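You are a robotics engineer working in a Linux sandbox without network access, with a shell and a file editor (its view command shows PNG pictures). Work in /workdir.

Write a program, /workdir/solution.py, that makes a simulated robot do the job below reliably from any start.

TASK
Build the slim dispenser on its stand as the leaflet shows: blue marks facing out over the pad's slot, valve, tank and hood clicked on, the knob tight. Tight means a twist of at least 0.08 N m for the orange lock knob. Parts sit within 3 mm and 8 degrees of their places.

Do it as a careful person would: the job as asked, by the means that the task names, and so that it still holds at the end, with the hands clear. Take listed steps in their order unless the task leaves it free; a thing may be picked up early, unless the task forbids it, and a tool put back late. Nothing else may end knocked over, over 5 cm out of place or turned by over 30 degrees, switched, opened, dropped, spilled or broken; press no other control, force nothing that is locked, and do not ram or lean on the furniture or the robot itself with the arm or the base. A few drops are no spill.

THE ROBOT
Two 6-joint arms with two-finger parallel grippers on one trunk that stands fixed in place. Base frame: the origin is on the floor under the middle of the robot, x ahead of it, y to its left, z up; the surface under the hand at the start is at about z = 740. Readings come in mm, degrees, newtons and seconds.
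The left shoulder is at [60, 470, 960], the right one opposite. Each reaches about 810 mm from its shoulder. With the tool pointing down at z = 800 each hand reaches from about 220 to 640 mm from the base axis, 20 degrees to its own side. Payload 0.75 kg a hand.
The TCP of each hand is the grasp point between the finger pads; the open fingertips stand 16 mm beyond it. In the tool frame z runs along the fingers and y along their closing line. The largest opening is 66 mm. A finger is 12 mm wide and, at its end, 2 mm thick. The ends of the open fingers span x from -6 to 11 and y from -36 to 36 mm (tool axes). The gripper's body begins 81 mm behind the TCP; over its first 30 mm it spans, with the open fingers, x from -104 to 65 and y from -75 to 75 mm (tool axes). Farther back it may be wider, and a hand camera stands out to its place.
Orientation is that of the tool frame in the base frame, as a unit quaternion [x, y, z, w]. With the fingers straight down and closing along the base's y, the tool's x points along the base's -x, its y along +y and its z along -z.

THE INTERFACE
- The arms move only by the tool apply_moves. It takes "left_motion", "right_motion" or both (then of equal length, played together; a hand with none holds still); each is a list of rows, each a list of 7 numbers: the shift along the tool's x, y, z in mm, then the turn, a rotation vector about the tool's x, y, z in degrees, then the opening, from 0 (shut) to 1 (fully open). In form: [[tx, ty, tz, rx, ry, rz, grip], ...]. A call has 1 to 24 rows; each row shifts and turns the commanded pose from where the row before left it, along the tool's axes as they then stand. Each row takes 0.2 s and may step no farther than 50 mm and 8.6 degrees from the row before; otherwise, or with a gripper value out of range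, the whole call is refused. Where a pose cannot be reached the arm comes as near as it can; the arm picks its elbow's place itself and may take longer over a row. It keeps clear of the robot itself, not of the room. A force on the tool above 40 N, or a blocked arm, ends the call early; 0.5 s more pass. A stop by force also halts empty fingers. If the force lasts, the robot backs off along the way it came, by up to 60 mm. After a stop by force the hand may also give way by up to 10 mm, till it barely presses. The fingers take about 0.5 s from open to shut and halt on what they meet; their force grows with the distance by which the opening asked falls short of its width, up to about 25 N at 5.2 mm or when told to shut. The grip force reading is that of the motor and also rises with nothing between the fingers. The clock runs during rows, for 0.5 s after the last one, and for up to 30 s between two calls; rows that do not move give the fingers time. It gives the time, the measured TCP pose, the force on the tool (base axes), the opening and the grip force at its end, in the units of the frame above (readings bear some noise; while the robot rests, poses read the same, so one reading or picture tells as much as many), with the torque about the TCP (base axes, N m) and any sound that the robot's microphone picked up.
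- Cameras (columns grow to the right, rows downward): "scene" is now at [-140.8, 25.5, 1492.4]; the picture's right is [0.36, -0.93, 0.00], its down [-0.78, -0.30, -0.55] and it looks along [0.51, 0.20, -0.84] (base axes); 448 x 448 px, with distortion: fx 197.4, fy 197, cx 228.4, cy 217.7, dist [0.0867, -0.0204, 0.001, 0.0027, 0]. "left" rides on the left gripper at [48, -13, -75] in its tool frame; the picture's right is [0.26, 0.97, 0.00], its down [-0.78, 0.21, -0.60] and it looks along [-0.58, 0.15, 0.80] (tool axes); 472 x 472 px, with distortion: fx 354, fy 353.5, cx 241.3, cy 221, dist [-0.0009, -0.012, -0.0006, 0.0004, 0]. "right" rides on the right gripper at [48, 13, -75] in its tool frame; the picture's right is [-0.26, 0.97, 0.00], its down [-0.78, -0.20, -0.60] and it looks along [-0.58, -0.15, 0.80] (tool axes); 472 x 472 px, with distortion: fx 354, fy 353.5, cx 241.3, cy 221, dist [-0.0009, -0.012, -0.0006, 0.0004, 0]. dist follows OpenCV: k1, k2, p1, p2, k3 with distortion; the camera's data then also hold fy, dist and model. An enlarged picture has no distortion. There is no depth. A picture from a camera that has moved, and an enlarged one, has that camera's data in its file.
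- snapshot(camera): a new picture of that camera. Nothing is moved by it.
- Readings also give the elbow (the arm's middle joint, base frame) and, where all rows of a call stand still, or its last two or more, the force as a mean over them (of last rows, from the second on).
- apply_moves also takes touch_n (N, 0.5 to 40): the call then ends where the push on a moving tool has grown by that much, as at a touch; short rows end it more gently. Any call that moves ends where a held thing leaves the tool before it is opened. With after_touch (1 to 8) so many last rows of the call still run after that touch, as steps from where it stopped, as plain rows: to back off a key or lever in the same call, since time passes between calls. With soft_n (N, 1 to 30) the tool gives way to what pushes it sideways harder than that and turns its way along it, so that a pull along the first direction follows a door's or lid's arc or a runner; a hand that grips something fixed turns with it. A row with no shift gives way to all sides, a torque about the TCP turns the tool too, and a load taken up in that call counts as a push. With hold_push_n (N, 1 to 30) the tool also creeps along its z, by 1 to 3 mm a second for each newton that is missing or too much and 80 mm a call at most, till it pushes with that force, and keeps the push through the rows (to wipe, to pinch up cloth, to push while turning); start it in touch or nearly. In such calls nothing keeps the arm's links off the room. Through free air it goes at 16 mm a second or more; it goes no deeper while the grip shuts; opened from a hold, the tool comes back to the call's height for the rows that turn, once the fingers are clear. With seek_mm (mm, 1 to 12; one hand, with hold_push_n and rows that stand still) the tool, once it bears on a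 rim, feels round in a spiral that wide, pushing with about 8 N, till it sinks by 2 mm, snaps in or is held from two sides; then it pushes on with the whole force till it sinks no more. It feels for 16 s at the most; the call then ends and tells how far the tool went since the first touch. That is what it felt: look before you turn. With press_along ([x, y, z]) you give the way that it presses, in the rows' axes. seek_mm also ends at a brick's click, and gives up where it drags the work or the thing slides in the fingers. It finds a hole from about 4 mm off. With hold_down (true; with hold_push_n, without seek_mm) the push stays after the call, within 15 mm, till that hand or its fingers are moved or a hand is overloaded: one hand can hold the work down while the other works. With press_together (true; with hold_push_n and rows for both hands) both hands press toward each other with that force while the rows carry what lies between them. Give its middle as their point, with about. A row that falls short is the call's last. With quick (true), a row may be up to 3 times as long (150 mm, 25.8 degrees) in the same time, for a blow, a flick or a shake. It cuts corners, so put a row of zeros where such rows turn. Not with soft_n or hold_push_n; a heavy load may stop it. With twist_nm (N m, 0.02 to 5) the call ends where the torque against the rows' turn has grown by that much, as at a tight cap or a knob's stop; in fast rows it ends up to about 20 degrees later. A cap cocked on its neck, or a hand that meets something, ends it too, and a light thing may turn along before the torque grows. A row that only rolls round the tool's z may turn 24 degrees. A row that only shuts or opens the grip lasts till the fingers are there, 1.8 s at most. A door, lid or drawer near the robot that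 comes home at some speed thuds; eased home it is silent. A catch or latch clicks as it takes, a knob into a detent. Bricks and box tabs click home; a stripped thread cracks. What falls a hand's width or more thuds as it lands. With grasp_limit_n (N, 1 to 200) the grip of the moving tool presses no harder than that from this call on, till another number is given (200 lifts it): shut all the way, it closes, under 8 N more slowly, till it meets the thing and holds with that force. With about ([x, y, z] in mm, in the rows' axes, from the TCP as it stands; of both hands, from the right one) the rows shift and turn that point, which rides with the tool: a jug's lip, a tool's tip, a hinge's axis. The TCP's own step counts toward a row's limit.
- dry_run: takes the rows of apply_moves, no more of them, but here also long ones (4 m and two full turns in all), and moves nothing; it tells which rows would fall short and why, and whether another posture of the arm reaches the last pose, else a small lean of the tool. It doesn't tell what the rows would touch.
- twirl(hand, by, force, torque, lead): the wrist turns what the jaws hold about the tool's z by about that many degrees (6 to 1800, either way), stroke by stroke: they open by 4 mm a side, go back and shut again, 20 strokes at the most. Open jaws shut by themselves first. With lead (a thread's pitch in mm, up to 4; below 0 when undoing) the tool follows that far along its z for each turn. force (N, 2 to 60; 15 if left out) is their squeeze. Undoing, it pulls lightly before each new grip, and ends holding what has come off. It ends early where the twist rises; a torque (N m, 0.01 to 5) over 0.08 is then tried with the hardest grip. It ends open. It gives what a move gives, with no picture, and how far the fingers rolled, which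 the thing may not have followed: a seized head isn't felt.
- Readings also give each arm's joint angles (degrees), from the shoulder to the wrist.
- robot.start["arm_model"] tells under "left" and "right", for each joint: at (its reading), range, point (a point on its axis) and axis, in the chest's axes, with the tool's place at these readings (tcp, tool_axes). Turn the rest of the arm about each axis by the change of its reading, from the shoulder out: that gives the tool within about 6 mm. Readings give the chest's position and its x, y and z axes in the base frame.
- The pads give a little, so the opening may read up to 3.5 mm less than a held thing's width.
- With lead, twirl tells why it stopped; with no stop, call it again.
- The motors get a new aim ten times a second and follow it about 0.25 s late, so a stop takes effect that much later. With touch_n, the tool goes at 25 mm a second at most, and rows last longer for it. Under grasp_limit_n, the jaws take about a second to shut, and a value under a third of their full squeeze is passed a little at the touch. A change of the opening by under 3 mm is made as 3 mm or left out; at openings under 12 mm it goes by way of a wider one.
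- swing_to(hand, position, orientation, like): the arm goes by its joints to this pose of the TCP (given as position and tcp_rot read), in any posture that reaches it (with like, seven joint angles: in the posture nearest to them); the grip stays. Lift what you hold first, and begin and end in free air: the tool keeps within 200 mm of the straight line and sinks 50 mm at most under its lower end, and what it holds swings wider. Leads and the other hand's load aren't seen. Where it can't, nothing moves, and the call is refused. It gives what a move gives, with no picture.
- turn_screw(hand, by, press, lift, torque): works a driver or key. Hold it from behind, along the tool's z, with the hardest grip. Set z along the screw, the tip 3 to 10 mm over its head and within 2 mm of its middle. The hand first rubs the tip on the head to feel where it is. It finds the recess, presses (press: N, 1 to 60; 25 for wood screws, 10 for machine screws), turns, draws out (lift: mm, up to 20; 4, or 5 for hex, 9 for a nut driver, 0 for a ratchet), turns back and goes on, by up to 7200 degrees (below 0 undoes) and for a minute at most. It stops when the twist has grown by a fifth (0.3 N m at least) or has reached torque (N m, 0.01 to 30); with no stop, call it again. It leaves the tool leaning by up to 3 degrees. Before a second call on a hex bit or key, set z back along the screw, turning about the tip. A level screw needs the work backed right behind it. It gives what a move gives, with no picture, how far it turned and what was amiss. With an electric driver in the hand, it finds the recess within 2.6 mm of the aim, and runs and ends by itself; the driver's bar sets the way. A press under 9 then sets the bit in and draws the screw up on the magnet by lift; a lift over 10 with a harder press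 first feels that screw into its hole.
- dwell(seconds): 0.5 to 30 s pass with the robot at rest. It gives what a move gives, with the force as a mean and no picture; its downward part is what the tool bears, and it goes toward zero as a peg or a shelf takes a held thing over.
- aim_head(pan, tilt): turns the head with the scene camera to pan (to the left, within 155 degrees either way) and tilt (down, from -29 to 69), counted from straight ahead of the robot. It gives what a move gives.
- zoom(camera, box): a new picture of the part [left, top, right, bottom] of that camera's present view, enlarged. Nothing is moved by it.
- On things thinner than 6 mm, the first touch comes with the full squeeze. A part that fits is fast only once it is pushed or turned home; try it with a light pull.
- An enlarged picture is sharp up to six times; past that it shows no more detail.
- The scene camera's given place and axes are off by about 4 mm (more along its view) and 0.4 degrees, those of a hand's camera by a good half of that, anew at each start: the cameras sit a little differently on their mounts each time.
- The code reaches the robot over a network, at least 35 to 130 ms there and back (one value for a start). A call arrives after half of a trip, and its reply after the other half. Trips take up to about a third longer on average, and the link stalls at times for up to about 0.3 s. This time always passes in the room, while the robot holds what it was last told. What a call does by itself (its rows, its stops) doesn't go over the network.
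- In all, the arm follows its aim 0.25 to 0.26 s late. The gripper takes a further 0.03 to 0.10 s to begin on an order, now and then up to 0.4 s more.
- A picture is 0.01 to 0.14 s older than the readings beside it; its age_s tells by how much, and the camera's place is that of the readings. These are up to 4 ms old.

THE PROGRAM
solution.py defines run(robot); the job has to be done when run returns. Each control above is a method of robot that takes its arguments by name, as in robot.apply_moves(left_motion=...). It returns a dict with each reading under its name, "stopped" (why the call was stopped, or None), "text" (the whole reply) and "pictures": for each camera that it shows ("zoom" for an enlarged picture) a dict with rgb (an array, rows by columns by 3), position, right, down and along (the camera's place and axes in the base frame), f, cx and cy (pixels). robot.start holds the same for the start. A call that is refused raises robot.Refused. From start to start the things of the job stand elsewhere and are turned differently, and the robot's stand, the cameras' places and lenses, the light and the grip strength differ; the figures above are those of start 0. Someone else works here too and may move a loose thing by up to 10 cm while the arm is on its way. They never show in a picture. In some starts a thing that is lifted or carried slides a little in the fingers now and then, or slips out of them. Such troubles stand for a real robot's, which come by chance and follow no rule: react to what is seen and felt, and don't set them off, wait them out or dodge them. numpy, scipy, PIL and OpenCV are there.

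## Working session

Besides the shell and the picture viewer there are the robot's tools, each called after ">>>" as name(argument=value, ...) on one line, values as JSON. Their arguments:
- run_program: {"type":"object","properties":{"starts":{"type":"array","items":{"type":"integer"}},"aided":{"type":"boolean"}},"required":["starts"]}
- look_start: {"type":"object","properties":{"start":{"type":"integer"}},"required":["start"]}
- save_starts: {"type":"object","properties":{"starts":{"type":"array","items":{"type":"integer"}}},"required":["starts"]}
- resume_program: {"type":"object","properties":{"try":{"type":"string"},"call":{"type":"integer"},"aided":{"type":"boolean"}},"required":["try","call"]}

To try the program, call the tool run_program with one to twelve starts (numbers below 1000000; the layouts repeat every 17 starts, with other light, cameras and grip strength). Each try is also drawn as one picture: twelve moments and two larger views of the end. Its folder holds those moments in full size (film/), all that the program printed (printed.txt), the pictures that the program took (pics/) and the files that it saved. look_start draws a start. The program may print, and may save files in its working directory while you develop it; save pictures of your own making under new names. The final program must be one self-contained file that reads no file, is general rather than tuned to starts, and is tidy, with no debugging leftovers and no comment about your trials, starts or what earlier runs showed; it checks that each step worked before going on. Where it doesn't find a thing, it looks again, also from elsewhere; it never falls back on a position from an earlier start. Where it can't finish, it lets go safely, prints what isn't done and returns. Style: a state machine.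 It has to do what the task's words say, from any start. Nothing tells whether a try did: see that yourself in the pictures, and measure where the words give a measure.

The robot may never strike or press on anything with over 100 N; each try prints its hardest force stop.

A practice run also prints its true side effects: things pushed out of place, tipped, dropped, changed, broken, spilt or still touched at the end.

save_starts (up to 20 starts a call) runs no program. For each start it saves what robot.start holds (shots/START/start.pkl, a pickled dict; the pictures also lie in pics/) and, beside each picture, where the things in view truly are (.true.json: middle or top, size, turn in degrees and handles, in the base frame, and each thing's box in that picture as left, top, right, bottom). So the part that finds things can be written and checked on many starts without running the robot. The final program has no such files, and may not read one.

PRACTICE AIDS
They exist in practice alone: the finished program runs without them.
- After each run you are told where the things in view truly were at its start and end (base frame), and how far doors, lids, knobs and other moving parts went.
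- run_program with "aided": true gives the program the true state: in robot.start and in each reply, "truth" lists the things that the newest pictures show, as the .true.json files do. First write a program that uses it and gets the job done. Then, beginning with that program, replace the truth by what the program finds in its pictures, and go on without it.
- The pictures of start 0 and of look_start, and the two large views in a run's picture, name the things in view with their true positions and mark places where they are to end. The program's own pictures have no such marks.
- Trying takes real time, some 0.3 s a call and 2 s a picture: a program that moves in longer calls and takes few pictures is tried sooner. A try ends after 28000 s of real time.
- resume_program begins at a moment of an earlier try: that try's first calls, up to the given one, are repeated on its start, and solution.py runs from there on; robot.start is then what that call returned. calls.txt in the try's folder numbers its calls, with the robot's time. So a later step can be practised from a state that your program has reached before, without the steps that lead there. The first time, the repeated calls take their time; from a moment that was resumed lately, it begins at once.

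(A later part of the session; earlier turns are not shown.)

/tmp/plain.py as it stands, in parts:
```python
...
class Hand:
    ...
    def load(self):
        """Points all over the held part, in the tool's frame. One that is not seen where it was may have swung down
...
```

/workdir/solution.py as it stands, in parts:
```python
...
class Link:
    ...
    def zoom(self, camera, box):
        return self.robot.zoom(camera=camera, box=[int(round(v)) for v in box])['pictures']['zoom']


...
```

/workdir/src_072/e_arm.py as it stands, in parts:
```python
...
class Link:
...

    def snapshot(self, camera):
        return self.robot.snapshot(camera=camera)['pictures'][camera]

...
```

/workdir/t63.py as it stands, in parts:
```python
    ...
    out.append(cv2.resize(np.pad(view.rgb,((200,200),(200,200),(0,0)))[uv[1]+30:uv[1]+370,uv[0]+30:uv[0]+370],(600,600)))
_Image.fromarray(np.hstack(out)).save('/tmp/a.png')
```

```bash
cd /workdir; ls runs/073_start145/pics | sed -n '7,20p'; cat runs/073_start145/pics/003_*.json | head -30; awk '$2>560 && $2<760' runs/073_start145/calls.txt | awk '{printf "%s:%s%s ", $1, int($2), substr($4,1,1)}'; cat hook.py
```

```text
002_zoom.json
002_zoom.png
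004_zoom.json
004_zoom.png
006_zoom.json
006_zoom.png
009_zoom.json
009_zoom.png
014_scene.json
014_scene.png
015_zoom.json
015_zoom.png
016_zoom.json
016_zoom.png
508:561a 509:562z 510:562z 511:562z 512:564a 513:564z 514:564z 515:565z 516:566a 517:566z 518:567z 519:567z 520:568a 521:568z 522:569z 523:569z 524:570a 525:571a 526:571z 527:571z 528:572z 529:573a 530:574a 531:575a 532:575a 533:576a 534:577a 535:578z 536:578z 537:578z 538:579z 539:580a 540:581a 541:582z 542:582z 543:582z 544:584a 545:584z 546:584z 547:585z 548:586a 549:586z 550:587z 551:587z 552:589a 553:589z 554:589z 555:590z 556:591a 557:592a 558:593a 559:594a 560:594a 561:595a 562:597a 563:597z 564:597z 565:597z 566:598z 567:600a 568:601a 569:601z 570:601z 571:602z 572:603a 573:603z 574:604z 575:604z 576:605a 577:605z 578:606z 579:606z 580:607a 581:608a 582:609a 583:610a 584:611a 585:612a 586:613a 587:613a 588:615a 589:615z 590:615z 591:616z 592:616z 593:618a 594:619a 595:619z 596:619z 597:620z 598:622a 599:622z 600:622z 601:623z 602:624a 603:624z 604:625z 605:625z 606:627a 607:627a 608:628a 609:629a 610:630a 611:631a 612:631z 613:631z 614:632z 615:632z 616:634a 617:635a 618:639a 619:641a 620:641z 621:643a 622:643z 623:644z 624:645a 625:650a 626:650z 627:650z 628:650z 629:652a 630:652z 631:652z 632:653z 633:654a 634:655z 635:655z 636:655z 637:657a 638:657z 639:658z 640:658z 641:659a 642:660a 643:661a 644:662a 645:662a 646:663a 647:664a 648:665a 649:666z 650:666z 651:666z 652:667z 653:668a 654:669a 655:669z 656:670z 657:670z 658:672a 659:672z 660:672z 661:673z 662:674a 663:674z 664:674z 665:675z 666:676a 667:677a 668:678a 669:678a 670:679a 671:681a 672:681z 673:681z 674:681z 675:682z 676:684a 677:685a 678:685z 679:685z 680:686z 681:687a 682:687z 683:688z 684:688z 685:690a 686:690z 687:690z 688:691z 689:692a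 690:693a 691:693a 692:694a 693:695a 694:696a 695:696z 696:697z 697:697z 698:697z 699:699a 700:700a 701:700z 702:700z 703:701z 704:702a 705:702z 706:702z 707:703z 708:704a 709:705a 710:706a 711:706a 712:707a 713:708a 714:709a 715:710a 716:710z 717:711z 718:711z 719:711z 720:713a 721:714a 722:719a 723:720a 724:720z 725:733a 726:734a 727:734z 728:738a 729:739a 730:740a 731:740a 732:741a 733:742a 734:743a 735:744a 736:746a 737:750a 738:750z 739:750z 740:751z 741:751z 742:751z 743:751z 744:756a 

# ---- development hook
import time as _time, os as _os, traceback as _tb
from PIL import Image as _Image
np.set_printoptions(suppress=True, precision=1, linewidth=200)
_LOG = open('log.txt', 'w'); _N = [0]; _B = [None]; _SH = []; _SB = []
def log(*a):
    print(*a, file=_LOG, flush=True)
def _rel(th):
    w = _B[0].world
    if th.name not in PARTS or not w.stand.found: return ''
    E = inv(w.stand.pose @ th.kind.seat) @ th.pose
    s = f' seat{E[:3,3]} {turn_of(E)}' if np.linalg.norm(E[:3, 3]) < 100 else f' at{th.middle}'
    if isinstance(th.parent, Frame) and any(th.parent is h.tool for h in w.hands) and _B[0].move:
        G = th.local @ _B[0].move.grip.pose
        s += f' inhand{apply(G, TIP) - TIP} {turn_of(G)}'
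    return s
_match = World.match
def _m(self, view, frame, shape, blockers, *doubt):
    T0 = frame.pose; fit = _match(self, view, frame, shape, blockers, *doubt)
    view.items = getattr(view, 'items', []) + [(shape, fit.pose, blockers, fit.likeness)]
    view.note = f'{getattr(frame, "name", "fingers")} s={fit.likeness:.2f} p={fit.paint:.2f} v={fit.share_seen:.2f} d={change(shape, T0, fit.pose)}'
    if not hasattr(frame, 'name'): log('     ', view.note)
    return fit
World.match = _m
_obs = World.observe
def _o(self, view, th):
    view.note = th.name; r = _obs(self, view, th); log('     ', getattr(view, 'n', ''), r, view.note, _rel(th)); return r
World.observe = _o
def _flush():
    while _SH:
        view = _SH.pop(0); sc = 1.0 if view.size[0] < 600 else 0.7
        im = cv2.resize(np.clip(255 * (view.rgb / 255.) ** 0.75, 0, 255).astype(np.uint8), None, fx=sc, fy=sc)
        for uv, score in getattr(view, 'dots', []):
            for u, v in (uv + .5) * sc - .5: cv2.circle(im, (int(u * 16), int(v * 16)), 9, (0, 255, 0) if score > SEEN else (255, 0, 255), -1, cv2.LINE_AA, 4)
        if view.who != 'scene': im = np.ascontiguousarray(im[::-1, ::-1])
        cv2.putText(im, f'{view.n} {view.who[0]} {view.state}', (4, 16), 0, .55, (255, 255, 0), 1, cv2.LINE_AA)
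        _Image.fromarray(im).save(f'v{view.n:03d}.jpg', quality=88)
_m2 = World.match
def _m3(self, view, frame, shape, blockers, *doubt):
    fit = _m2(self, view, frame, shape, blockers, *doubt)
    view.dots = getattr(view, 'dots', []) + [(Trace(view, shape, fit.pose, blockers, 5.0).uv, fit.likeness)]
    return fit
World.match = _m3
_adopt = World.adopt
def _ad(self, view, thing, fit, *a):
    if fit: view.dots = getattr(view, 'dots', []) + [(Trace(view, thing.shape, fit.pose, (), 5.0).uv, merit(fit) - FOUND + SEEN)]
    r = _adopt(self, view, thing, fit, *a); log('      seek', thing.name, r, fit and (round(merit(fit), 2), apply(fit.pose, thing.shape.middle), fit.pose[:3, 2])); return r
World.adopt = _ad
def _tag(view, who):
    _flush(); _N[0] += 1; view.n, view.who, view.state = _N[0], who, _B[0].now; _SH.append(view); return view
_view = Lens.view
Lens.view = lambda self, *a, **k: _tag(_view(self, *a, **k), self.name)
_pano = World.panorama
World.panorama = lambda self, *a, **k: _tag(_pano(self, *a, **k), 'scene')
def _hoodrel():
    b = _B[0]
    if b.now not in ('align', 'insert') or b.part.name != 'hood': return ''
    E = inv(b.seat()) @ b.part.pose
    return f'HOOD {E[0,3]:.2f} {E[1,3]:.2f} {E[2,3]:.2f} {wrap(heading(E[:3,0]), 180):.2f}'
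_call = Link.call; _C = [0]
def _c(self, control, **k):
    r = _call(self, control, **k); _C[0] += 1
    side = 'left' if 'left_motion' in k else 'right' if 'right_motion' in k else None
    if side:
        arm = next(h.arm for h in _B[0].world.hands if h.side == side)
        snd = [l for l in r['text'].split('\n') if l.startswith(('sound', 'heard')) or 'click' in l or 'thud' in l or 'crack' in l]
        log(f"  t{r['t']:.0f} {side[0]}{len(k[side + '_motion'])} at{arm.read[:3,3]} lag{twist_between(arm.read, arm.aim)} F{arm.force} w{arm.width}", f'M{arm.reading("moment")[2]:.2f}' if _B[0].now in ('run_down', 'tighten') else '', {a: b for a, b in k.items() if 'motion' not in a} or '', r['stopped'] or '', *snd, _hoodrel())
    return r
Link.call = _c
def _wrap(name):
    f = getattr(Builder, name)
    def g(self):
        self.now = name; m = self.move; self.__dict__.pop('wake', None)
        if name not in ('wake', 'grasp', 'lift', 'click', 'release') and not (name == 'run_down' and len(self.heights) % 4): _save(self, name)
        log(name.upper(), *((m.part.name, m.hand.side, m.grip.width, round(angle((m.start @ m.grip.pose)[:3,2], -UP)), round(m.cost, 1), 'seat' if m.seats else 'shove' if len(m.path) else f'aside{m.goal[:3,3]}') if m and name in ('approach', 'align', 'set_down') else (self.part.name, np.array(self.offset()), self.link.catches) if name in ('run_down', 'press', 'verify', 'release', 'insert', 'click') else (np.array(self.offset()), self.drag, np.round(self.twists[-1:], 2).tolist()) if name == 'tighten' else ()), f'cpu{_time.process_time():.0f} #{_CALLS[0]}')
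        try: return f(self)
        except (Setback, self.refusal) as e: log('SETBACK', e); _SB.append(f'{name}:{str(e)[:60]}'); raise
    g.__name__ = name
    setattr(Builder, name, g)
for _n in [n for n in 'wake survey scout plan approach shove grasp lift carry align insert click wind run_down tighten set_down release verify press recover let_go'.split() if hasattr(Builder, n)]: _wrap(_n)
import pickle as _pk
_REC = []; _Z = [0]
_zoom = Link.zoom
_TR = {}
def _truth(r):
    for l in r['text'].split('\n'):
        if l.startswith('heard'): log('   ZOOM', l)
    t = r.get('truth') or []
    t = t.get('things', []) if isinstance(t, dict) else t
    out = ''
    for th in t:
        for key in ('body', 'hood', 'knob', 'valve'):
            if key in th['name'] and 'centre' in th:
                v = (*map(int, th['centre']), th.get('tilt'), *([int(th['yaw'])] if key != 'valve' else []))
                if _TR.get(key) != v: _TR[key] = v; out += f' {key}{v}'
    if out: log('   TRUE', out)
def _z(self, camera, box):
    _Z[0] += 1; r = self.robot.zoom(camera=camera, box=[int(round(v)) for v in box]); _truth(r); return r['pictures']['zoom']
Link.zoom = _z
_m4 = World.match
def _m5(self, view, frame, shape, blockers, *doubt):
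    fit = _m4(self, view, frame, shape, blockers, *doubt)
    if getattr(view, 'who', 'scene') != 'scene' and hasattr(frame, 'name'):
        names = {id(t.shape): n for n, t in self.things.items()}; names[id(BODY_SHAPE)] = 'BODY'; names[id(LIMB_SHAPE)] = 'LIMB'
        names.update({id(finger_shape(h.width)): h.width for h in self.hands})
        _REC.append(dict(z=_Z[0] - 1, n=view.n, name=frame.name, camera=view.camera, T=fit.pose, like=fit.likeness, seen=fit.share_seen, state=view.state, blockers=[(names[id(s)], T) for s, T in blockers]))
    return fit
World.match = _m5
def main(b): b.run()

class _Stop(BaseException): pass
def until(b, name, part):
    f = getattr(Builder, name)
    def g(self):
        if self.todo[0] == part and (name != 'release' or self.move.seats): raise _Stop
        return f(self)
    setattr(Builder, name, g)
    try: b.run()
    except _Stop: pass
    setattr(Builder, name, f)
_cm = World.check_way
def _cm2(self, view, th, bl, fit):
    T = th.pose; _cm(self, view, th, bl, fit)
    if gap(T, th.pose)[1] > 90: log('      FLIPPED', th.name)
World.check_way = _cm2

_rm = World.rematch
def _rm2(self, view, th, bl, fit):
    note, dots = view.note, list(view.dots); r = _rm(self, view, th, bl, fit)
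    if r is fit: view.note, view.dots = note + ' (rematched)', dots
    else: log('      SLID', th.name, round(fit.likeness, 2), round(r.likeness, 2), change(th.shape, fit.pose, r.pose)); _SB.append(f'slid {th.name} {fit.likeness:.2f}>{r.likeness:.2f} {np.linalg.norm(change(th.shape, fit.pose, r.pose)[:3]):.0f}mm')
    return r
World.rematch = _rm2

# ---- checkpoints for resume_program
_CALLS = [0]
class _Counting:
    def __init__(self, robot): self._r = robot
    def __getattr__(self, n):
        v = getattr(self._r, n)
        if n in ('start', 'Refused') or not callable(v): return v
        def f(*a, **k):
            _CALLS[0] += 1; return v(*a, **k)
        return f
def _shared():
    d = {'K' + n: k for n, k in dict(FIXTURES, **PARTS, neighbour=NEIGHBOUR).items()}
    d.update({'S' + n[1:]: k.shape for n, k in list(d.items())})
    d.update({'C' + n: c for n, c in globals().items() if isinstance(c, type)})
    return d
def _save(b, state):
    ids = {id(v): k for k, v in _shared().items()}
    ids[id(b.world.link.robot)] = 'robot'; ids[id(b.refusal)] = 'refusal'; ids[id(b.link.reading)] = 'reading'
    class P(_pk.Pickler):
        def persistent_id(self, o): return ids.get(id(o))
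        def reducer_override(self, o):
            if 'C' + type(o).__name__ in ids.values() and not isinstance(o, (type, BaseException)):
                return object.__new__, (type(o),), {k: v for k, v in o.__dict__.items() if k not in ('solved', 'trouble', 'view')}
            return NotImplemented
    _os.makedirs('ck', exist_ok=True)
    with open(f'ck/{_CALLS[0]:04d}_{state}_{b.todo[0] if b.todo else ""}.pkl', 'wb') as f: P(f).dump(b)
    _pk.dump({k: v for k, v in b.link.reading.items() if k != 'pictures'}, open(f.name.replace('ck/', 'ck/r'), 'wb'))
def load(robot, run, call):
    import glob
    name = sorted(glob.glob(f'/workdir/runs/{run}*/ck/{call:04d}_*'), key=_os.path.getmtime)[-1]
    d = dict(_shared(), robot=robot, refusal=robot.Refused, reading=None)
    class U(_pk.Unpickler):
        def persistent_load(self, k): return d[k]
    b = U(open(name, 'rb')).load(); b.trouble = None; 'snaps' in b.link.__dict__ and b.link.__dict__.setdefault('catches', b.link.snaps - b.link.pops + b.unheard); b.__dict__.setdefault('unseen', 0); b.__dict__.setdefault('vain', 0); b.__dict__.setdefault('rechecks', 0); b.__dict__.setdefault('showings', {}); [h.__dict__.setdefault('landed', np.eye(4)) for h in b.world.hands]; b.move and b.move.__dict__.setdefault('path', ()); [t.__dict__.setdefault(k, 0) for t in b.world.things.values() for k in ('misses',)]; [t.__dict__.setdefault('sure', float(getattr(t, 'marked', 0))) for t in b.world.things.values()]; [t.__dict__.setdefault('scores', {}) for t in b.world.things.values()]; _CALLS[0] = call
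    b.link.reading = robot.start if 'left_position' in robot.start else robot.dwell(seconds=0.5)
    for h in b.world.hands: h.arm.solved = (None, None)
    return b, name.split('/')[-1][5:].rsplit('_', 1)[0]
RESUME = None
def run(robot):
    robot = _Counting(robot)
    if RESUME:
        b, state = load(robot, *RESUME); _B[0] = b; log('RESUMED', state)
        b.wake = getattr(b, state)
    else:
        b = _B[0] = Builder(robot)
    b.now = ''
    try: main(b)
    except Exception as e: log(_tb.format_exc()); print('EXC', repr(e)[:200])
    print('catches', b.link.catches, 'twists', np.round(b.twists, 2).tolist()[-6:], 'strokes', len(b.heights), len(b.twists))
    if _SB: print('SETBACKS', *_SB, sep=' | ')
    _flush(); _pk.dump(_REC, open('fits.pkl', 'wb'))
def tru(b, keys=('body','hood','knob')):
    t = b.link.reading.get('truth') or []
    t = t.get('things', []) if isinstance(t, dict) else t
    return ' '.join(f"{k}:{th['centre'][0]:.0f},{th['centre'][1]:.0f},{th['centre'][2]:.0f}/{th['yaw']:.0f}/{th['tilt']}" for k in keys for th in t if k in th['name'])cat: 'runs/073_start145/pics/003_*.json': No such file or directory
```

```bash
cd /workdir; cat > ps.py <<'EOF'
# ps.py RUN t0 t1 [step] [cN] [sN]: sheet of the program's own pictures between two times -> /tmp/a.png
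import sys,glob,json,numpy as np,cv2
run=glob.glob('/workdir/runs/'+sys.argv[1]+'*')[0]; a=sys.argv[2:]
cols=next((int(x[1:]) for x in a if x[0]=='c'),6); size=next((int(x[1:]) for x in a if x[0]=='s'),240); a=[x for x in a if x[0] not in 'cs']
calls=[l.split() for l in open(run+'/calls.txt')]; calls=[(int(c[0]),float(c[1])) for c in calls if len(c)>3 and c[3] in('zoom','snapshot')]
pics=sorted([p for p in glob.glob(run+'/pics/*.png') if not p.split('/')[-1].startswith('000')],key=lambda p:int(p.split('/')[-1].split('_')[0]))
print(len(calls),len(pics))
if a[0][0]=='#': want=set(int(x.lstrip('#')) for x in a); sel=[(c,p) for c,p in zip(calls,pics) if c[0] in want]
else: sel=[(c,p) for c,p in zip(calls,pics) if float(a[0])<=c[1]<=float(a[1])][::int(a[2]) if len(a)>2 else 1]
tiles=[]
for (n,t),p in sel:
    im=cv2.resize(cv2.imread(p),(size,size),interpolation=cv2.INTER_AREA); j=json.load(open(p[:-3]+'json')); pos=j.get('position',[0,0,1500])
    im=np.clip(255*(im/255.)**0.75,0,255).astype(np.uint8)
    if pos[2]<1400: im=np.ascontiguousarray(im[::-1,::-1]) if j['down'][2]>0 else im
    cv2.putText(im,f'#{n} {t:.0f}s',(3,14),0,.45,(0,255,255),1,cv2.LINE_AA); tiles.append(im)
while len(tiles)%cols: tiles.append(np.zeros((size,size,3),np.uint8))
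cv2.imwrite('/tmp/a.png',np.vstack([np.hstack(tiles[i:i+cols]) for i in range(0,len(tiles),cols)]))
EOF
python ps.py 073_start145 520 752 5
```

```text
495 495
```

View /tmp/a.png

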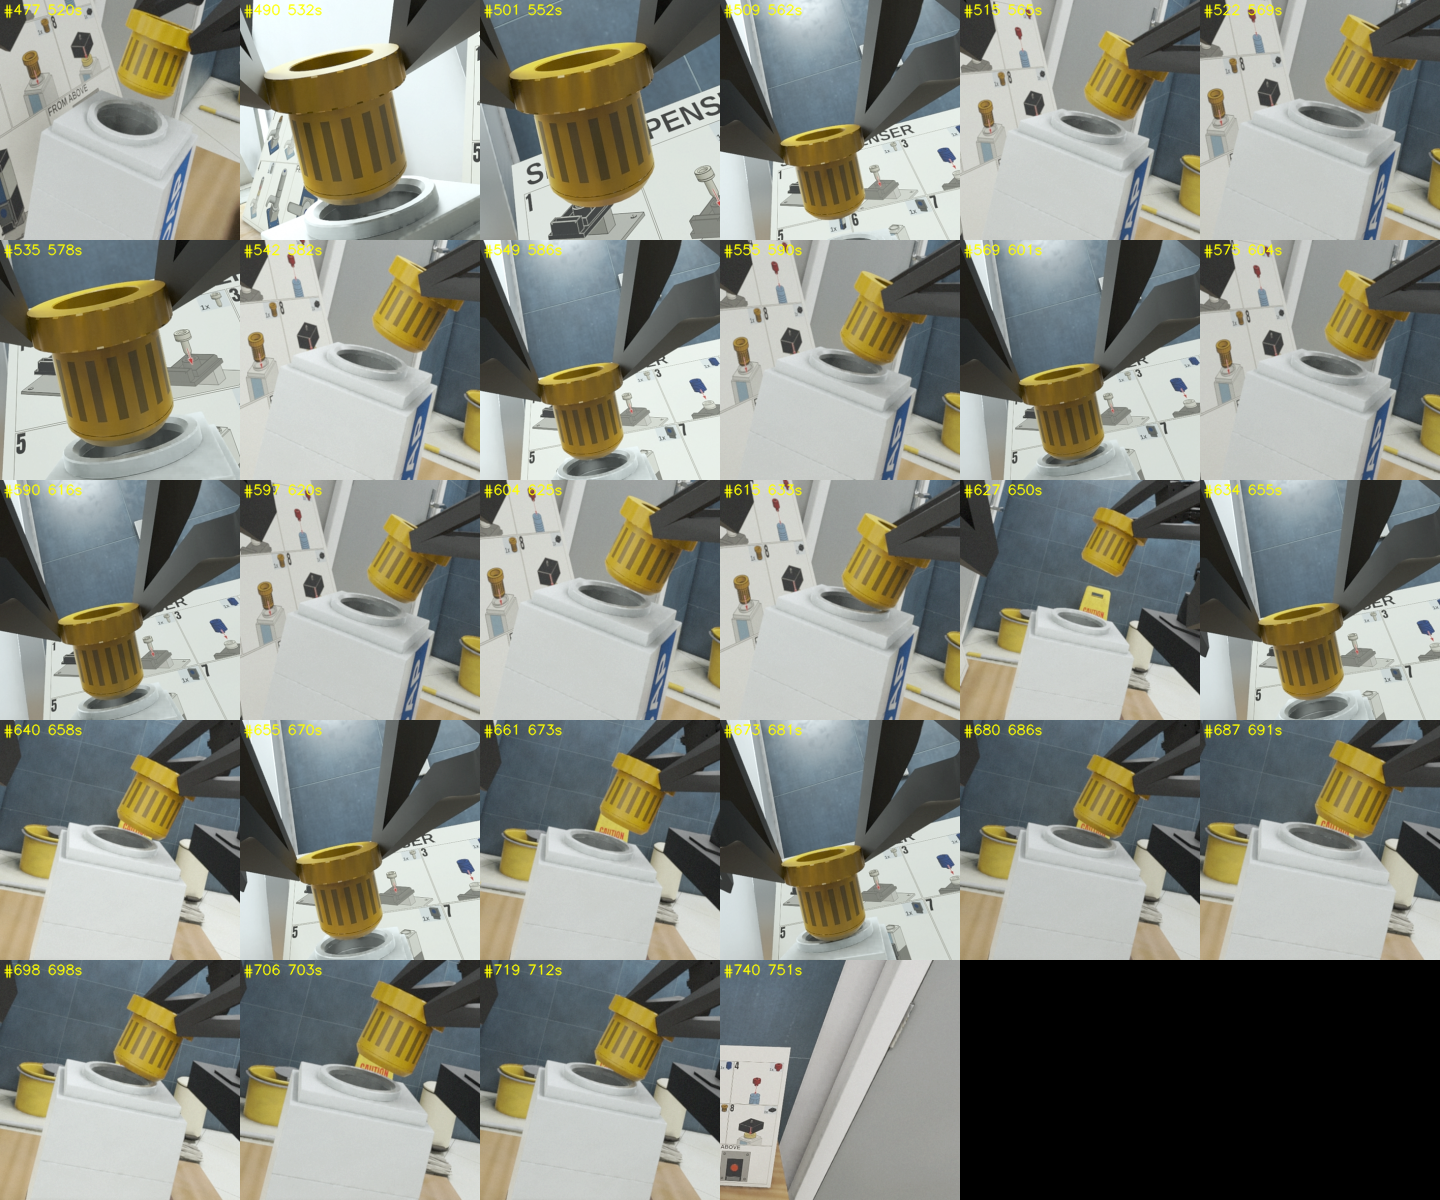

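```bash
cd /workdir; awk '$2>1000 && $2<1300' runs/073_start148/calls.txt | awk '{printf "%s:%s%s ", $1, int($2), substr($4,1,1)}'; python ps.py 073_start148 940 1300 5
```

```text
821:1000a 822:1002a 823:1003a 824:1008a 825:1010a 826:1010z 827:1012a 828:1018a 829:1020a 830:1021a 831:1026a 832:1028a 833:1028z 834:1030a 835:1030a 836:1033a 837:1038a 838:1040a 839:1041a 840:1047a 841:1049a 842:1049z 843:1050a 844:1051a 845:1053a 846:1059a 847:1060a 848:1061a 849:1067a 850:1069a 851:1069z 852:1070a 853:1071a 854:1073a 855:1078a 856:1080a 857:1081a 858:1086a 859:1088a 860:1088z 861:1090a 862:1091a 863:1093a 864:1099a 865:1101a 866:1102a 867:1107a 868:1109a 869:1109z 870:1110a 871:1111a 872:1114a 873:1119a 874:1121a 875:1122a 876:1127a 877:1129a 878:1130z 879:1132a 880:1137a 881:1139a 882:1140a 883:1146a 884:1148a 885:1148z 886:1149a 887:1150a 888:1152a 889:1157a 890:1159a 891:1160a 892:1165a 893:1167a 894:1167z 895:1169a 896:1169a 897:1172a 898:1177a 899:1179a 900:1180a 901:1185a 902:1187a 903:1188z 904:1189a 905:1189a 906:1191a 907:1197a 908:1200a 909:1201a 910:1203a 911:1205a 912:1208a 913:1208z 914:1209z 915:1213a 916:1213z 917:1213z 918:1213z 919:1213z 920:1213z 921:1213z 922:1216a 923:1219a 924:1219z 925:1223a 926:1224a 927:1229a 928:1229z 929:1229z 930:1234a 931:1235a 932:1239a 933:1239z 934:1239z 935:1243a 936:1244z 937:1244z 938:1244z 939:1244z 940:1244z 941:1244z 942:1247a 943:1250a 944:1250z 945:1251z 946:1255a 947:1256a 948:1260a 949:1260z 950:1260z 951:1264a 952:1265a 953:1269a 954:1269z 955:1273a 956:1274a 957:1278a 958:1279z 959:1279z 960:1283a 961:1284a 962:1288a 963:1288z 964:1288z 965:1293a 966:1294a 967:1297a 968:1297z 969:1297z 489 489
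```

View /tmp/a.png

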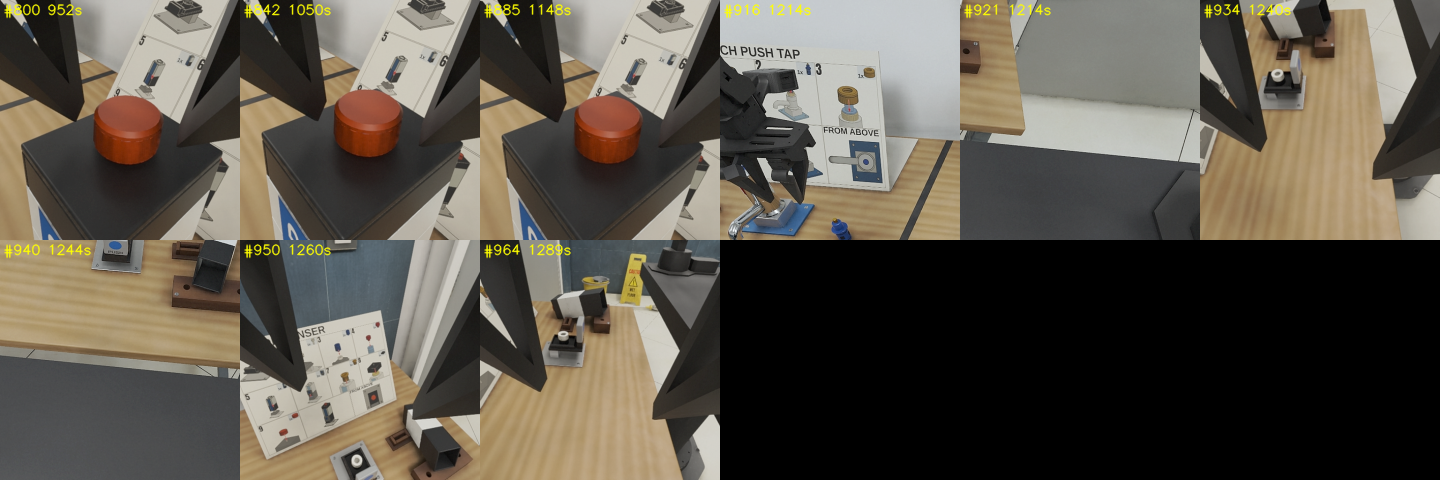

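```bash
cd /workdir; python ps.py 073_start148 835 1210 1 c7 s220;  awk '$2>820 && $2<1000' runs/073_start148/calls.txt | awk '{printf "%s:%s%s ", $1, int($2), substr($4,1,1)}'
```

```text
489 489
732:821a 733:821z 734:822z 735:823a 736:823z 737:824z 738:825a 739:826a 740:827a 741:827a 742:828a 743:830a 744:830z 745:830z 746:831z 747:832a 748:834a 749:834z 750:835z 751:840a 752:841a 753:847a 754:847z 755:849a 756:853a 757:853z 758:854a 759:855a 760:857a 761:863a 762:864a 763:865a 764:871a 765:873a 766:873z 767:874a 768:875a 769:877a 770:882a 771:884a 772:885a 773:890a 774:892a 775:893z 776:896a 777:901a 778:903a 779:904a 780:909a 781:911a 782:911z 783:913a 784:914a 785:916a 786:921a 787:923a 788:924a 789:929a 790:931a 791:931z 792:933a 793:933a 794:936a 795:941a 796:943a 797:944a 798:950a 799:951a 800:952z 801:953a 802:955a 803:960a 804:962a 805:963a 806:968a 807:970a 808:970z 809:971a 810:972a 811:974a 812:980a 813:981a 814:982a 815:988a 816:990a 817:990z 818:991a 819:992a 820:995a 
```

View /tmp/a.png

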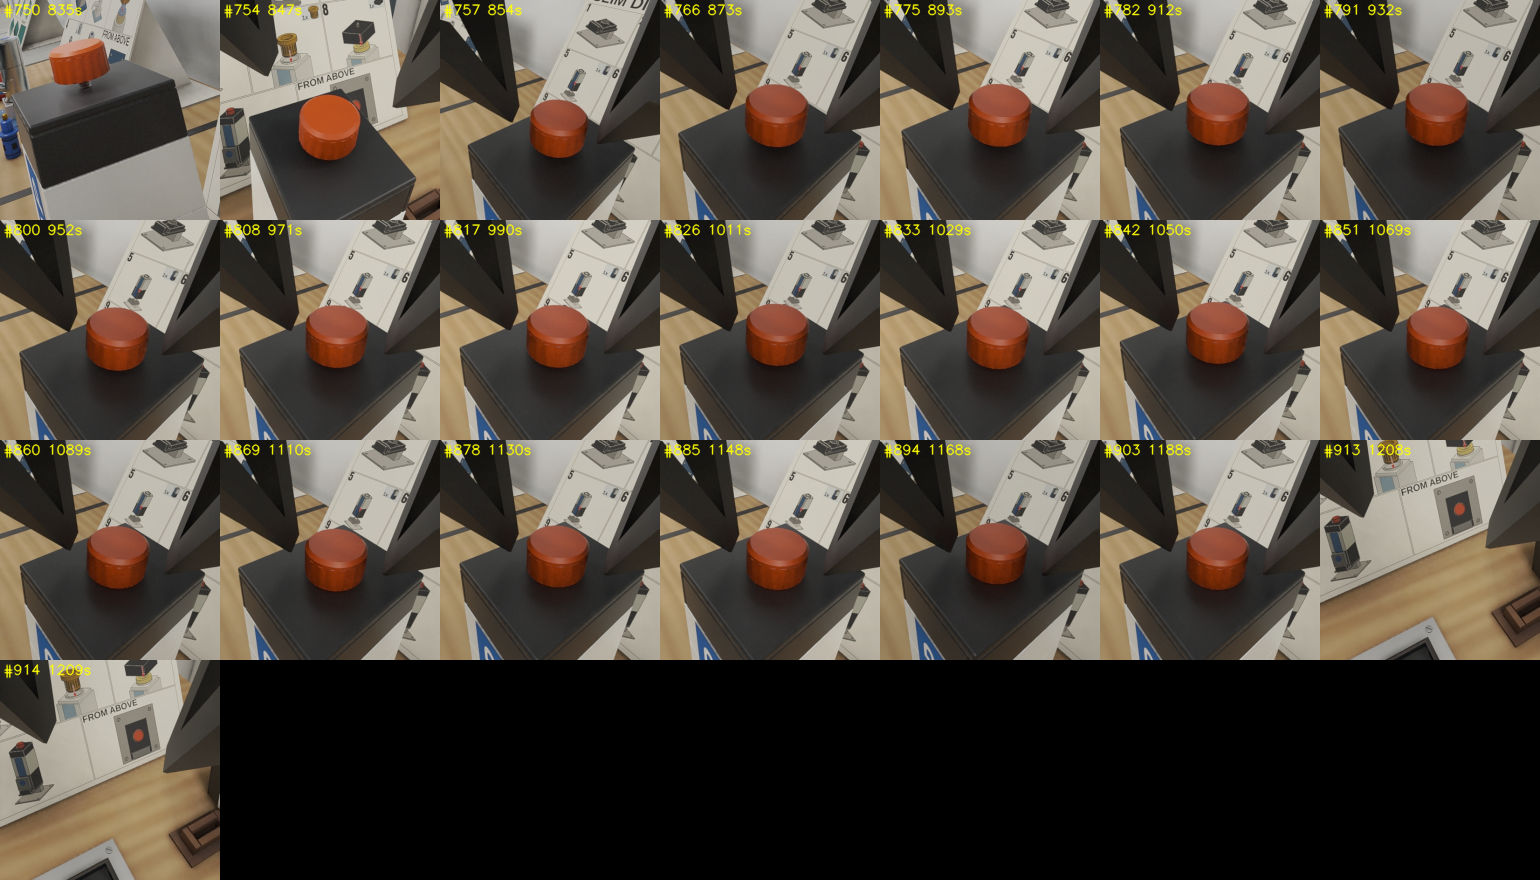

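```bash
cd /workdir; cat > probe.py <<'EOF'
import numpy as np
def run(robot):
    r=robot.start
    print(r['text'][:1500])
    for c in ('left','scene'):
        s=robot.zoom(camera=c, box=[0,0,440,440] if c=='left' else [170,150,290,270])
        t=s.get('truth') or []
        t=t.get('things',[]) if isinstance(t,dict) else t
        print([(th['name'],th.get('centre'),th.get('tilt'),th.get('yaw')) for th in t if any(k in th['name'] for k in('body','knob','hood'))])
EOF
cp probe.py solution.py
```

```text
(no output)
```

>>> resume_program(try="073_start148", call=907, aided=true)

```text
start 148: the program ran to its end; ended at 1198 s after 2 calls; force stops 0; side effects: sd knob is still touched; picture: runs/074_start148/film.png
truly, at the start (base frame, mm): white nozzle middle [385.0, 29.0, 760.0], turned -54.0 degrees; blue pump middle [375.0, -100.0, 784.0], turned -90.0 degrees; grey push pad middle [485.0, -55.0, 775.0], turned -90.0 degrees; yellow strainer middle [293.0, 82.0, 758.0], turned -106.0 degrees; red valve middle [375.0, -150.0, 776.0], turned -90.0 degrees; dispenser tank body middle [467.0, 187.0, 768.0], turned 12.0 degrees; tank hood middle [325.0, 230.0, 757.0], turned -51.0 degrees; orange lock knob middle [448.0, 282.0, 747.0], turned -150.0 degrees; dispenser leaflet middle [695.0, 79.0, 873.0], turned -89.0 degrees
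truly, at the end (base frame, mm): white nozzle middle [471.0, 90.0, 782.0], turned -142.0 degrees; grey push pad middle [428.0, 90.0, 807.0], turned -89.0 degrees; yellow strainer middle [468.0, 80.0, 921.0], turned 165.0 degrees; dispenser tank body middle [469.0, 85.0, 855.0], turned -91.0 degrees; tank hood middle [468.0, 79.0, 937.0], turned -91.0 degrees; orange lock knob middle [468.0, 78.0, 953.0], turned 105.0 degrees; dispenser leaflet middle [695.0, 79.0, 873.0], turned -89.0 degrees
truly, parts that move: light switch rocker turns from -7 (shut) to 7 (open) degrees: 7 at the start, 7 to 7 on the way, 7 at the end
t: 1197.6
left_position: [469.3, 91.9, 972.9]
left_tcp_rot: [0.663, 0.707, -0.179, 0.169]
left_wrist_force: [-3.1, 1.7, -0.3]
left_moment: [-0.02, -0.04, 0.06]
left_grip_width: 25.5
left_finger_force: 2.9
left_joint angles: [34.7, 29.8, 0.0, 68.3, 25.1, 67.0, -58.7]
left_elbow: [224.9, 356.2, 1191.0]
right_position: [291.3, -467.7, 1054.5]
right_tcp_rot: [0.003, 0.999, 0.03, 0.013]
right_wrist_force: [0.1, -0.2, 0.4]
right_moment: [0.02, 0.02, -0.01]
right_grip_width: 65.7
right_finger_force: 0.1
right_joint angles: [-2.5, -25.1, 0.0, 115.7, 3.5, 88.1, -2.2]
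right_elbow: [-13.0, -467.0, 1257.0]
left joints allow a turn about the tool's z of: [110.0, -230.0]
chest position: [-0.1, 0.0, 960.1]
chest axes: [[1.0, 0.0, 0.0], [0.0, 1.0, 0.0], [0.0, 0.0, 1.0]]
head pan, tilt: [5.9, 48.0]
[('dispenser tank body', [469.0, 85.0, 855.0], 4, -91.0), ('tank hood', [468.0, 79.0, 937.0], 4, -91.0), ('orange lock knob', [468.0, 78.0, 953.0], 4, 105.0)]
[('dispenser tank body', [469.0, 85.0, 855.0], 4, -91.0), ('tank hood', [468.0, 79.0, 937.0], 4, -91.0), ('orange lock knob', [468.0, 78.0, 953.0], 4, 105.0)]
```

>>> resume_program(try="073_start148", call=908, aided=true)

```text
start 148: the program ran to its end; ended at 1200 s after 2 calls; force stops 0; side effects: sd knob is still touched; picture: runs/075_start148/film.png
truly, at the start (base frame, mm): white nozzle middle [385.0, 29.0, 760.0], turned -54.0 degrees; blue pump middle [375.0, -100.0, 784.0], turned -90.0 degrees; grey push pad middle [485.0, -55.0, 775.0], turned -90.0 degrees; yellow strainer middle [293.0, 82.0, 758.0], turned -106.0 degrees; red valve middle [375.0, -150.0, 776.0], turned -90.0 degrees; dispenser tank body middle [467.0, 187.0, 768.0], turned 12.0 degrees; tank hood middle [325.0, 230.0, 757.0], turned -51.0 degrees; orange lock knob middle [448.0, 282.0, 747.0], turned -150.0 degrees; dispenser leaflet middle [695.0, 79.0, 873.0], turned -89.0 degrees
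truly, at the end (base frame, mm): grey push pad middle [429.0, 90.0, 808.0], turned -90.0 degrees; dispenser tank body middle [471.0, 81.0, 855.0], turned -90.0 degrees; tank hood middle [472.0, 72.0, 938.0], turned -90.0 degrees; orange lock knob middle [472.0, 70.0, 953.0], turned 106.0 degrees; dispenser leaflet middle [695.0, 79.0, 873.0], turned -89.0 degrees
t: 1200.2
left_position: [470.9, 92.5, 975.4]
left_tcp_rot: [0.815, 0.523, -0.211, 0.135]
left_wrist_force: [-3.1, 1.6, -1.4]
left_moment: [-0.03, -0.03, 0.0]
left_grip_width: 0.0
left_finger_force: 25.8
left_joint angles: [32.7, 39.4, 0.0, 51.3, 28.7, 85.6, -83.3]
left_elbow: [258.9, 342.2, 1154.0]
right_position: [291.3, -467.7, 1054.5]
right_tcp_rot: [0.003, 0.999, 0.03, 0.013]
right_wrist_force: [0.1, -0.2, 0.4]
right_moment: [0.02, 0.02, -0.01]
right_grip_width: 65.7
right_finger_force: 0.1
right_joint angles: [-2.5, -25.1, 0.0, 115.7, 3.5, 88.1, -2.2]
right_elbow: [-13.0, -467.0, 1257.0]
left joints allow a turn about the tool's z of: [90.0, -250.0]
chest position: [-0.1, 0.0, 960.1]
chest axes: [[1.0, 0.0, 0.0], [0.0, 1.0, 0.0], [0.0, 0.0, 1.0]]
head pan, tilt: [5.9, 48.0]
stopped in row 6 (left hand): the held thing left the tool; the commanded pose is now the measured one
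[('dispenser tank body', [471.0, 81.0, 855.0], 7, -90.0), ('tank hood', [471.0, 71.0, 938.0], 7, -90.0), ('orange lock knob', [472.0, 69.0, 953.0], 7, 106.0)]
[('dispenser tank body', [471.0, 81.0, 855.0], 6, -90.0), ('tank hood', [472.0, 71.0, 938.0], 6, -90.0), ('orange lock knob', [472.0, 70.0, 953.0], 6, 106.0)]
```

```bash
cd /workdir; ls runs/074_start148/pics runs/075_start148/pics; python - <<'EOF'
import cv2,glob,numpy as np
ims=[]
for r in ('074','075'):
    for p in sorted(glob.glob(f'runs/{r}_start148/pics/*zoom.png')): 
        im=cv2.resize(cv2.imread(p),(400,400)); ims.append(np.clip(255*(im/255.)**0.7,0,255).astype(np.uint8))
ims[0]=ims[0][::-1,::-1]; ims[2]=ims[2][::-1,::-1]
cv2.imwrite('/tmp/a.png',np.hstack(ims))
EOF
```

```text
runs/074_start148/pics:
968_zoom.json
968_zoom.png
969_zoom.json
969_zoom.png

runs/075_start148/pics:
970_zoom.json
970_zoom.png
971_zoom.json
971_zoom.png
```

View /tmp/a.png

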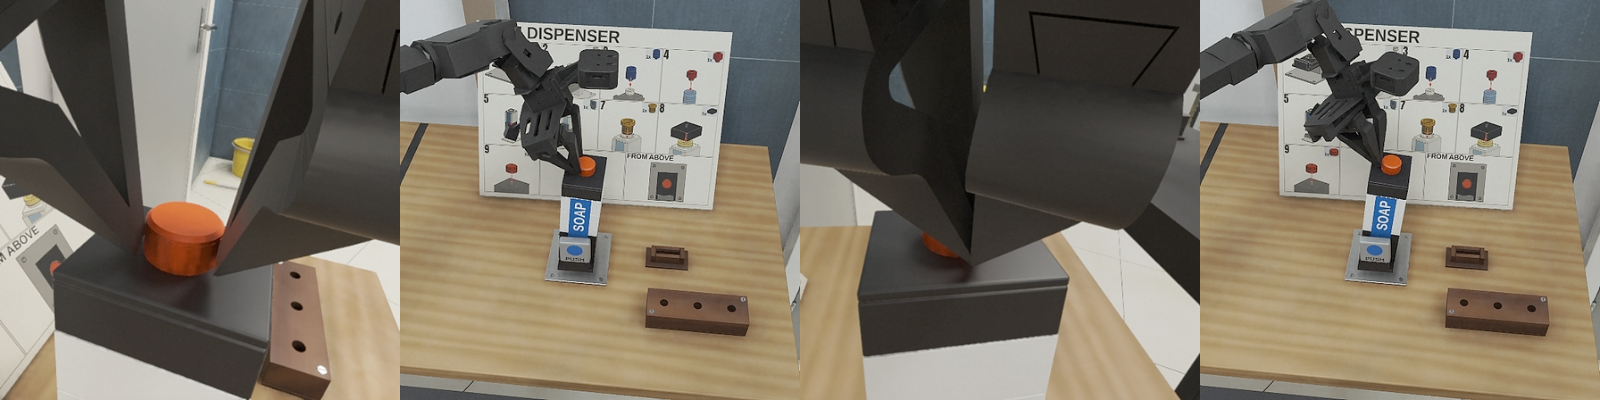

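>>> resume_program(try="073_start148", call=909, aided=true)

```text
start 148: the program ran to its end; ended at 1201 s after 2 calls; force stops 0; side effects: sd pump on the floor; sd valve on the floor; picture: runs/076_start148/film.png
truly, at the start (base frame, mm): white nozzle middle [385.0, 29.0, 760.0], turned -54.0 degrees; blue pump middle [375.0, -100.0, 784.0], turned -90.0 degrees; grey push pad middle [485.0, -55.0, 775.0], turned -90.0 degrees; yellow strainer middle [293.0, 82.0, 758.0], turned -106.0 degrees; red valve middle [375.0, -150.0, 776.0], turned -90.0 degrees; dispenser tank body middle [467.0, 187.0, 768.0], turned 12.0 degrees; tank hood middle [325.0, 230.0, 757.0], turned -51.0 degrees; orange lock knob middle [448.0, 282.0, 747.0], turned -150.0 degrees; dispenser leaflet middle [695.0, 79.0, 873.0], turned -89.0 degrees
truly, at the end (base frame, mm): white nozzle middle [470.0, 91.0, 782.0], turned -141.0 degrees; blue pump middle [406.0, 67.0, 928.0], turned 0.0 degrees; grey push pad middle [428.0, 90.0, 808.0], turned -91.0 degrees; red valve middle [405.0, 47.0, 930.0], turned -179.0 degrees; dispenser tank body middle [414.0, -79.0, 821.0], turned 43.0 degrees; tank hood middle [468.0, -124.0, 777.0], turned 43.0 degrees; orange lock knob middle [477.0, -133.0, 769.0], turned -145.0 degrees; dispenser leaflet middle [695.0, 79.0, 873.0], turned -89.0 degrees
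t: 1201.2
left_position: [471.2, 92.1, 976.0]
left_tcp_rot: [0.815, 0.522, -0.211, 0.136]
left_wrist_force: [-1.2, 0.3, -0.7]
left_mean force: [-1.35, 0.8, -0.03]
left_moment: [-0.02, -0.01, 0.03]
left_grip_width: 41.7
left_finger_force: 0.0
left_joint angles: [32.7, 39.4, 0.0, 51.3, 28.8, 85.4, -83.3]
left_elbow: [259.0, 342.1, 1154.0]
right_position: [291.4, -467.8, 1054.3]
right_tcp_rot: [0.003, 0.999, 0.03, 0.013]
right_wrist_force: [0.4, 0.6, -0.3]
right_mean force: [-0.16, -0.08, -0.02]
right_moment: [0.0, -0.02, 0.02]
right_grip_width: 65.7
right_finger_force: 0.2
right_joint angles: [-2.5, -25.1, 0.0, 115.7, 3.5, 88.1, -2.2]
right_elbow: [-12.8, -467.1, 1256.9]
left joints allow a turn about the tool's z of: [90.0, -250.0]
chest position: [-0.1, 0.0, 960.1]
chest axes: [[1.0, 0.0, 0.0], [0.0, 1.0, 0.0], [0.0, 0.0, 1.0]]
head pan, tilt: [5.9, 48.0]
[('dispenser tank body', [448.0, -40.0, 815.0], 107, 31.0), ('tank hood', [458.0, -119.0, 791.0], 107, 31.0), ('orange lock knob', [460.0, -133.0, 786.0], 107, -158.0)]
[('dispenser tank body', [415.0, -71.0, 827.0], 123, 39.0), ('tank hood', [458.0, -125.0, 781.0], 123, 39.0), ('orange lock knob', [466.0, -134.0, 773.0], 123, -149.0)]
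```

```bash
cd /workdir; cat > solution.py <<'EOF'
def run(robot):
    def show():
        s=robot.zoom(camera='scene', box=[170,150,290,270]); t=s.get('truth') or []
        t=t.get('things',[]) if isinstance(t,dict) else t
        print([(th.get('centre'),th.get('tilt')) for th in t if any(k in th['name'] for k in('body','knob'))])
    for i in range(2):
        robot.apply_moves(left_motion=[[0,0,-6,0,0,0,0]]*4); show()
EOF
```

```text
(no output)
```

>>> resume_program(try="073_start148", call=908, aided=true)

```text
start 148: the program ran to its end; ended at 1203 s after 4 calls; force stops 0; side effects: none; picture: runs/077_start148/film.png
truly, at the start (base frame, mm): white nozzle middle [385.0, 29.0, 760.0], turned -54.0 degrees; blue pump middle [375.0, -100.0, 784.0], turned -90.0 degrees; grey push pad middle [485.0, -55.0, 775.0], turned -90.0 degrees; yellow strainer middle [293.0, 82.0, 758.0], turned -106.0 degrees; red valve middle [375.0, -150.0, 776.0], turned -90.0 degrees; dispenser tank body middle [467.0, 187.0, 768.0], turned 12.0 degrees; tank hood middle [325.0, 230.0, 757.0], turned -51.0 degrees; orange lock knob middle [448.0, 282.0, 747.0], turned -150.0 degrees; dispenser leaflet middle [695.0, 79.0, 873.0], turned -89.0 degrees
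truly, at the end (base frame, mm): grey push pad middle [429.0, 90.0, 807.0], turned -90.0 degrees; dispenser tank body middle [470.0, 90.0, 853.0], turned -90.0 degrees; tank hood middle [470.0, 90.0, 936.0], turned -91.0 degrees; orange lock knob middle [470.0, 90.0, 952.0], turned 105.0 degrees; dispenser leaflet middle [695.0, 79.0, 873.0], turned -89.0 degrees; light switch rocker middle [835.0, -50.0, 1193.0], turned to 7.0 degrees (shut -7.0, open 7.0)
truly, parts that move: light switch rocker turns from -7 (shut) to 7 (open) degrees: 7 at the start, 7 to 7 on the way, 7 at the end
[([469.0, 91.0, 853.0], 1), ([469.0, 91.0, 952.0], 1)]
[([470.0, 90.0, 853.0], 0), ([470.0, 90.0, 952.0], 0)]
```

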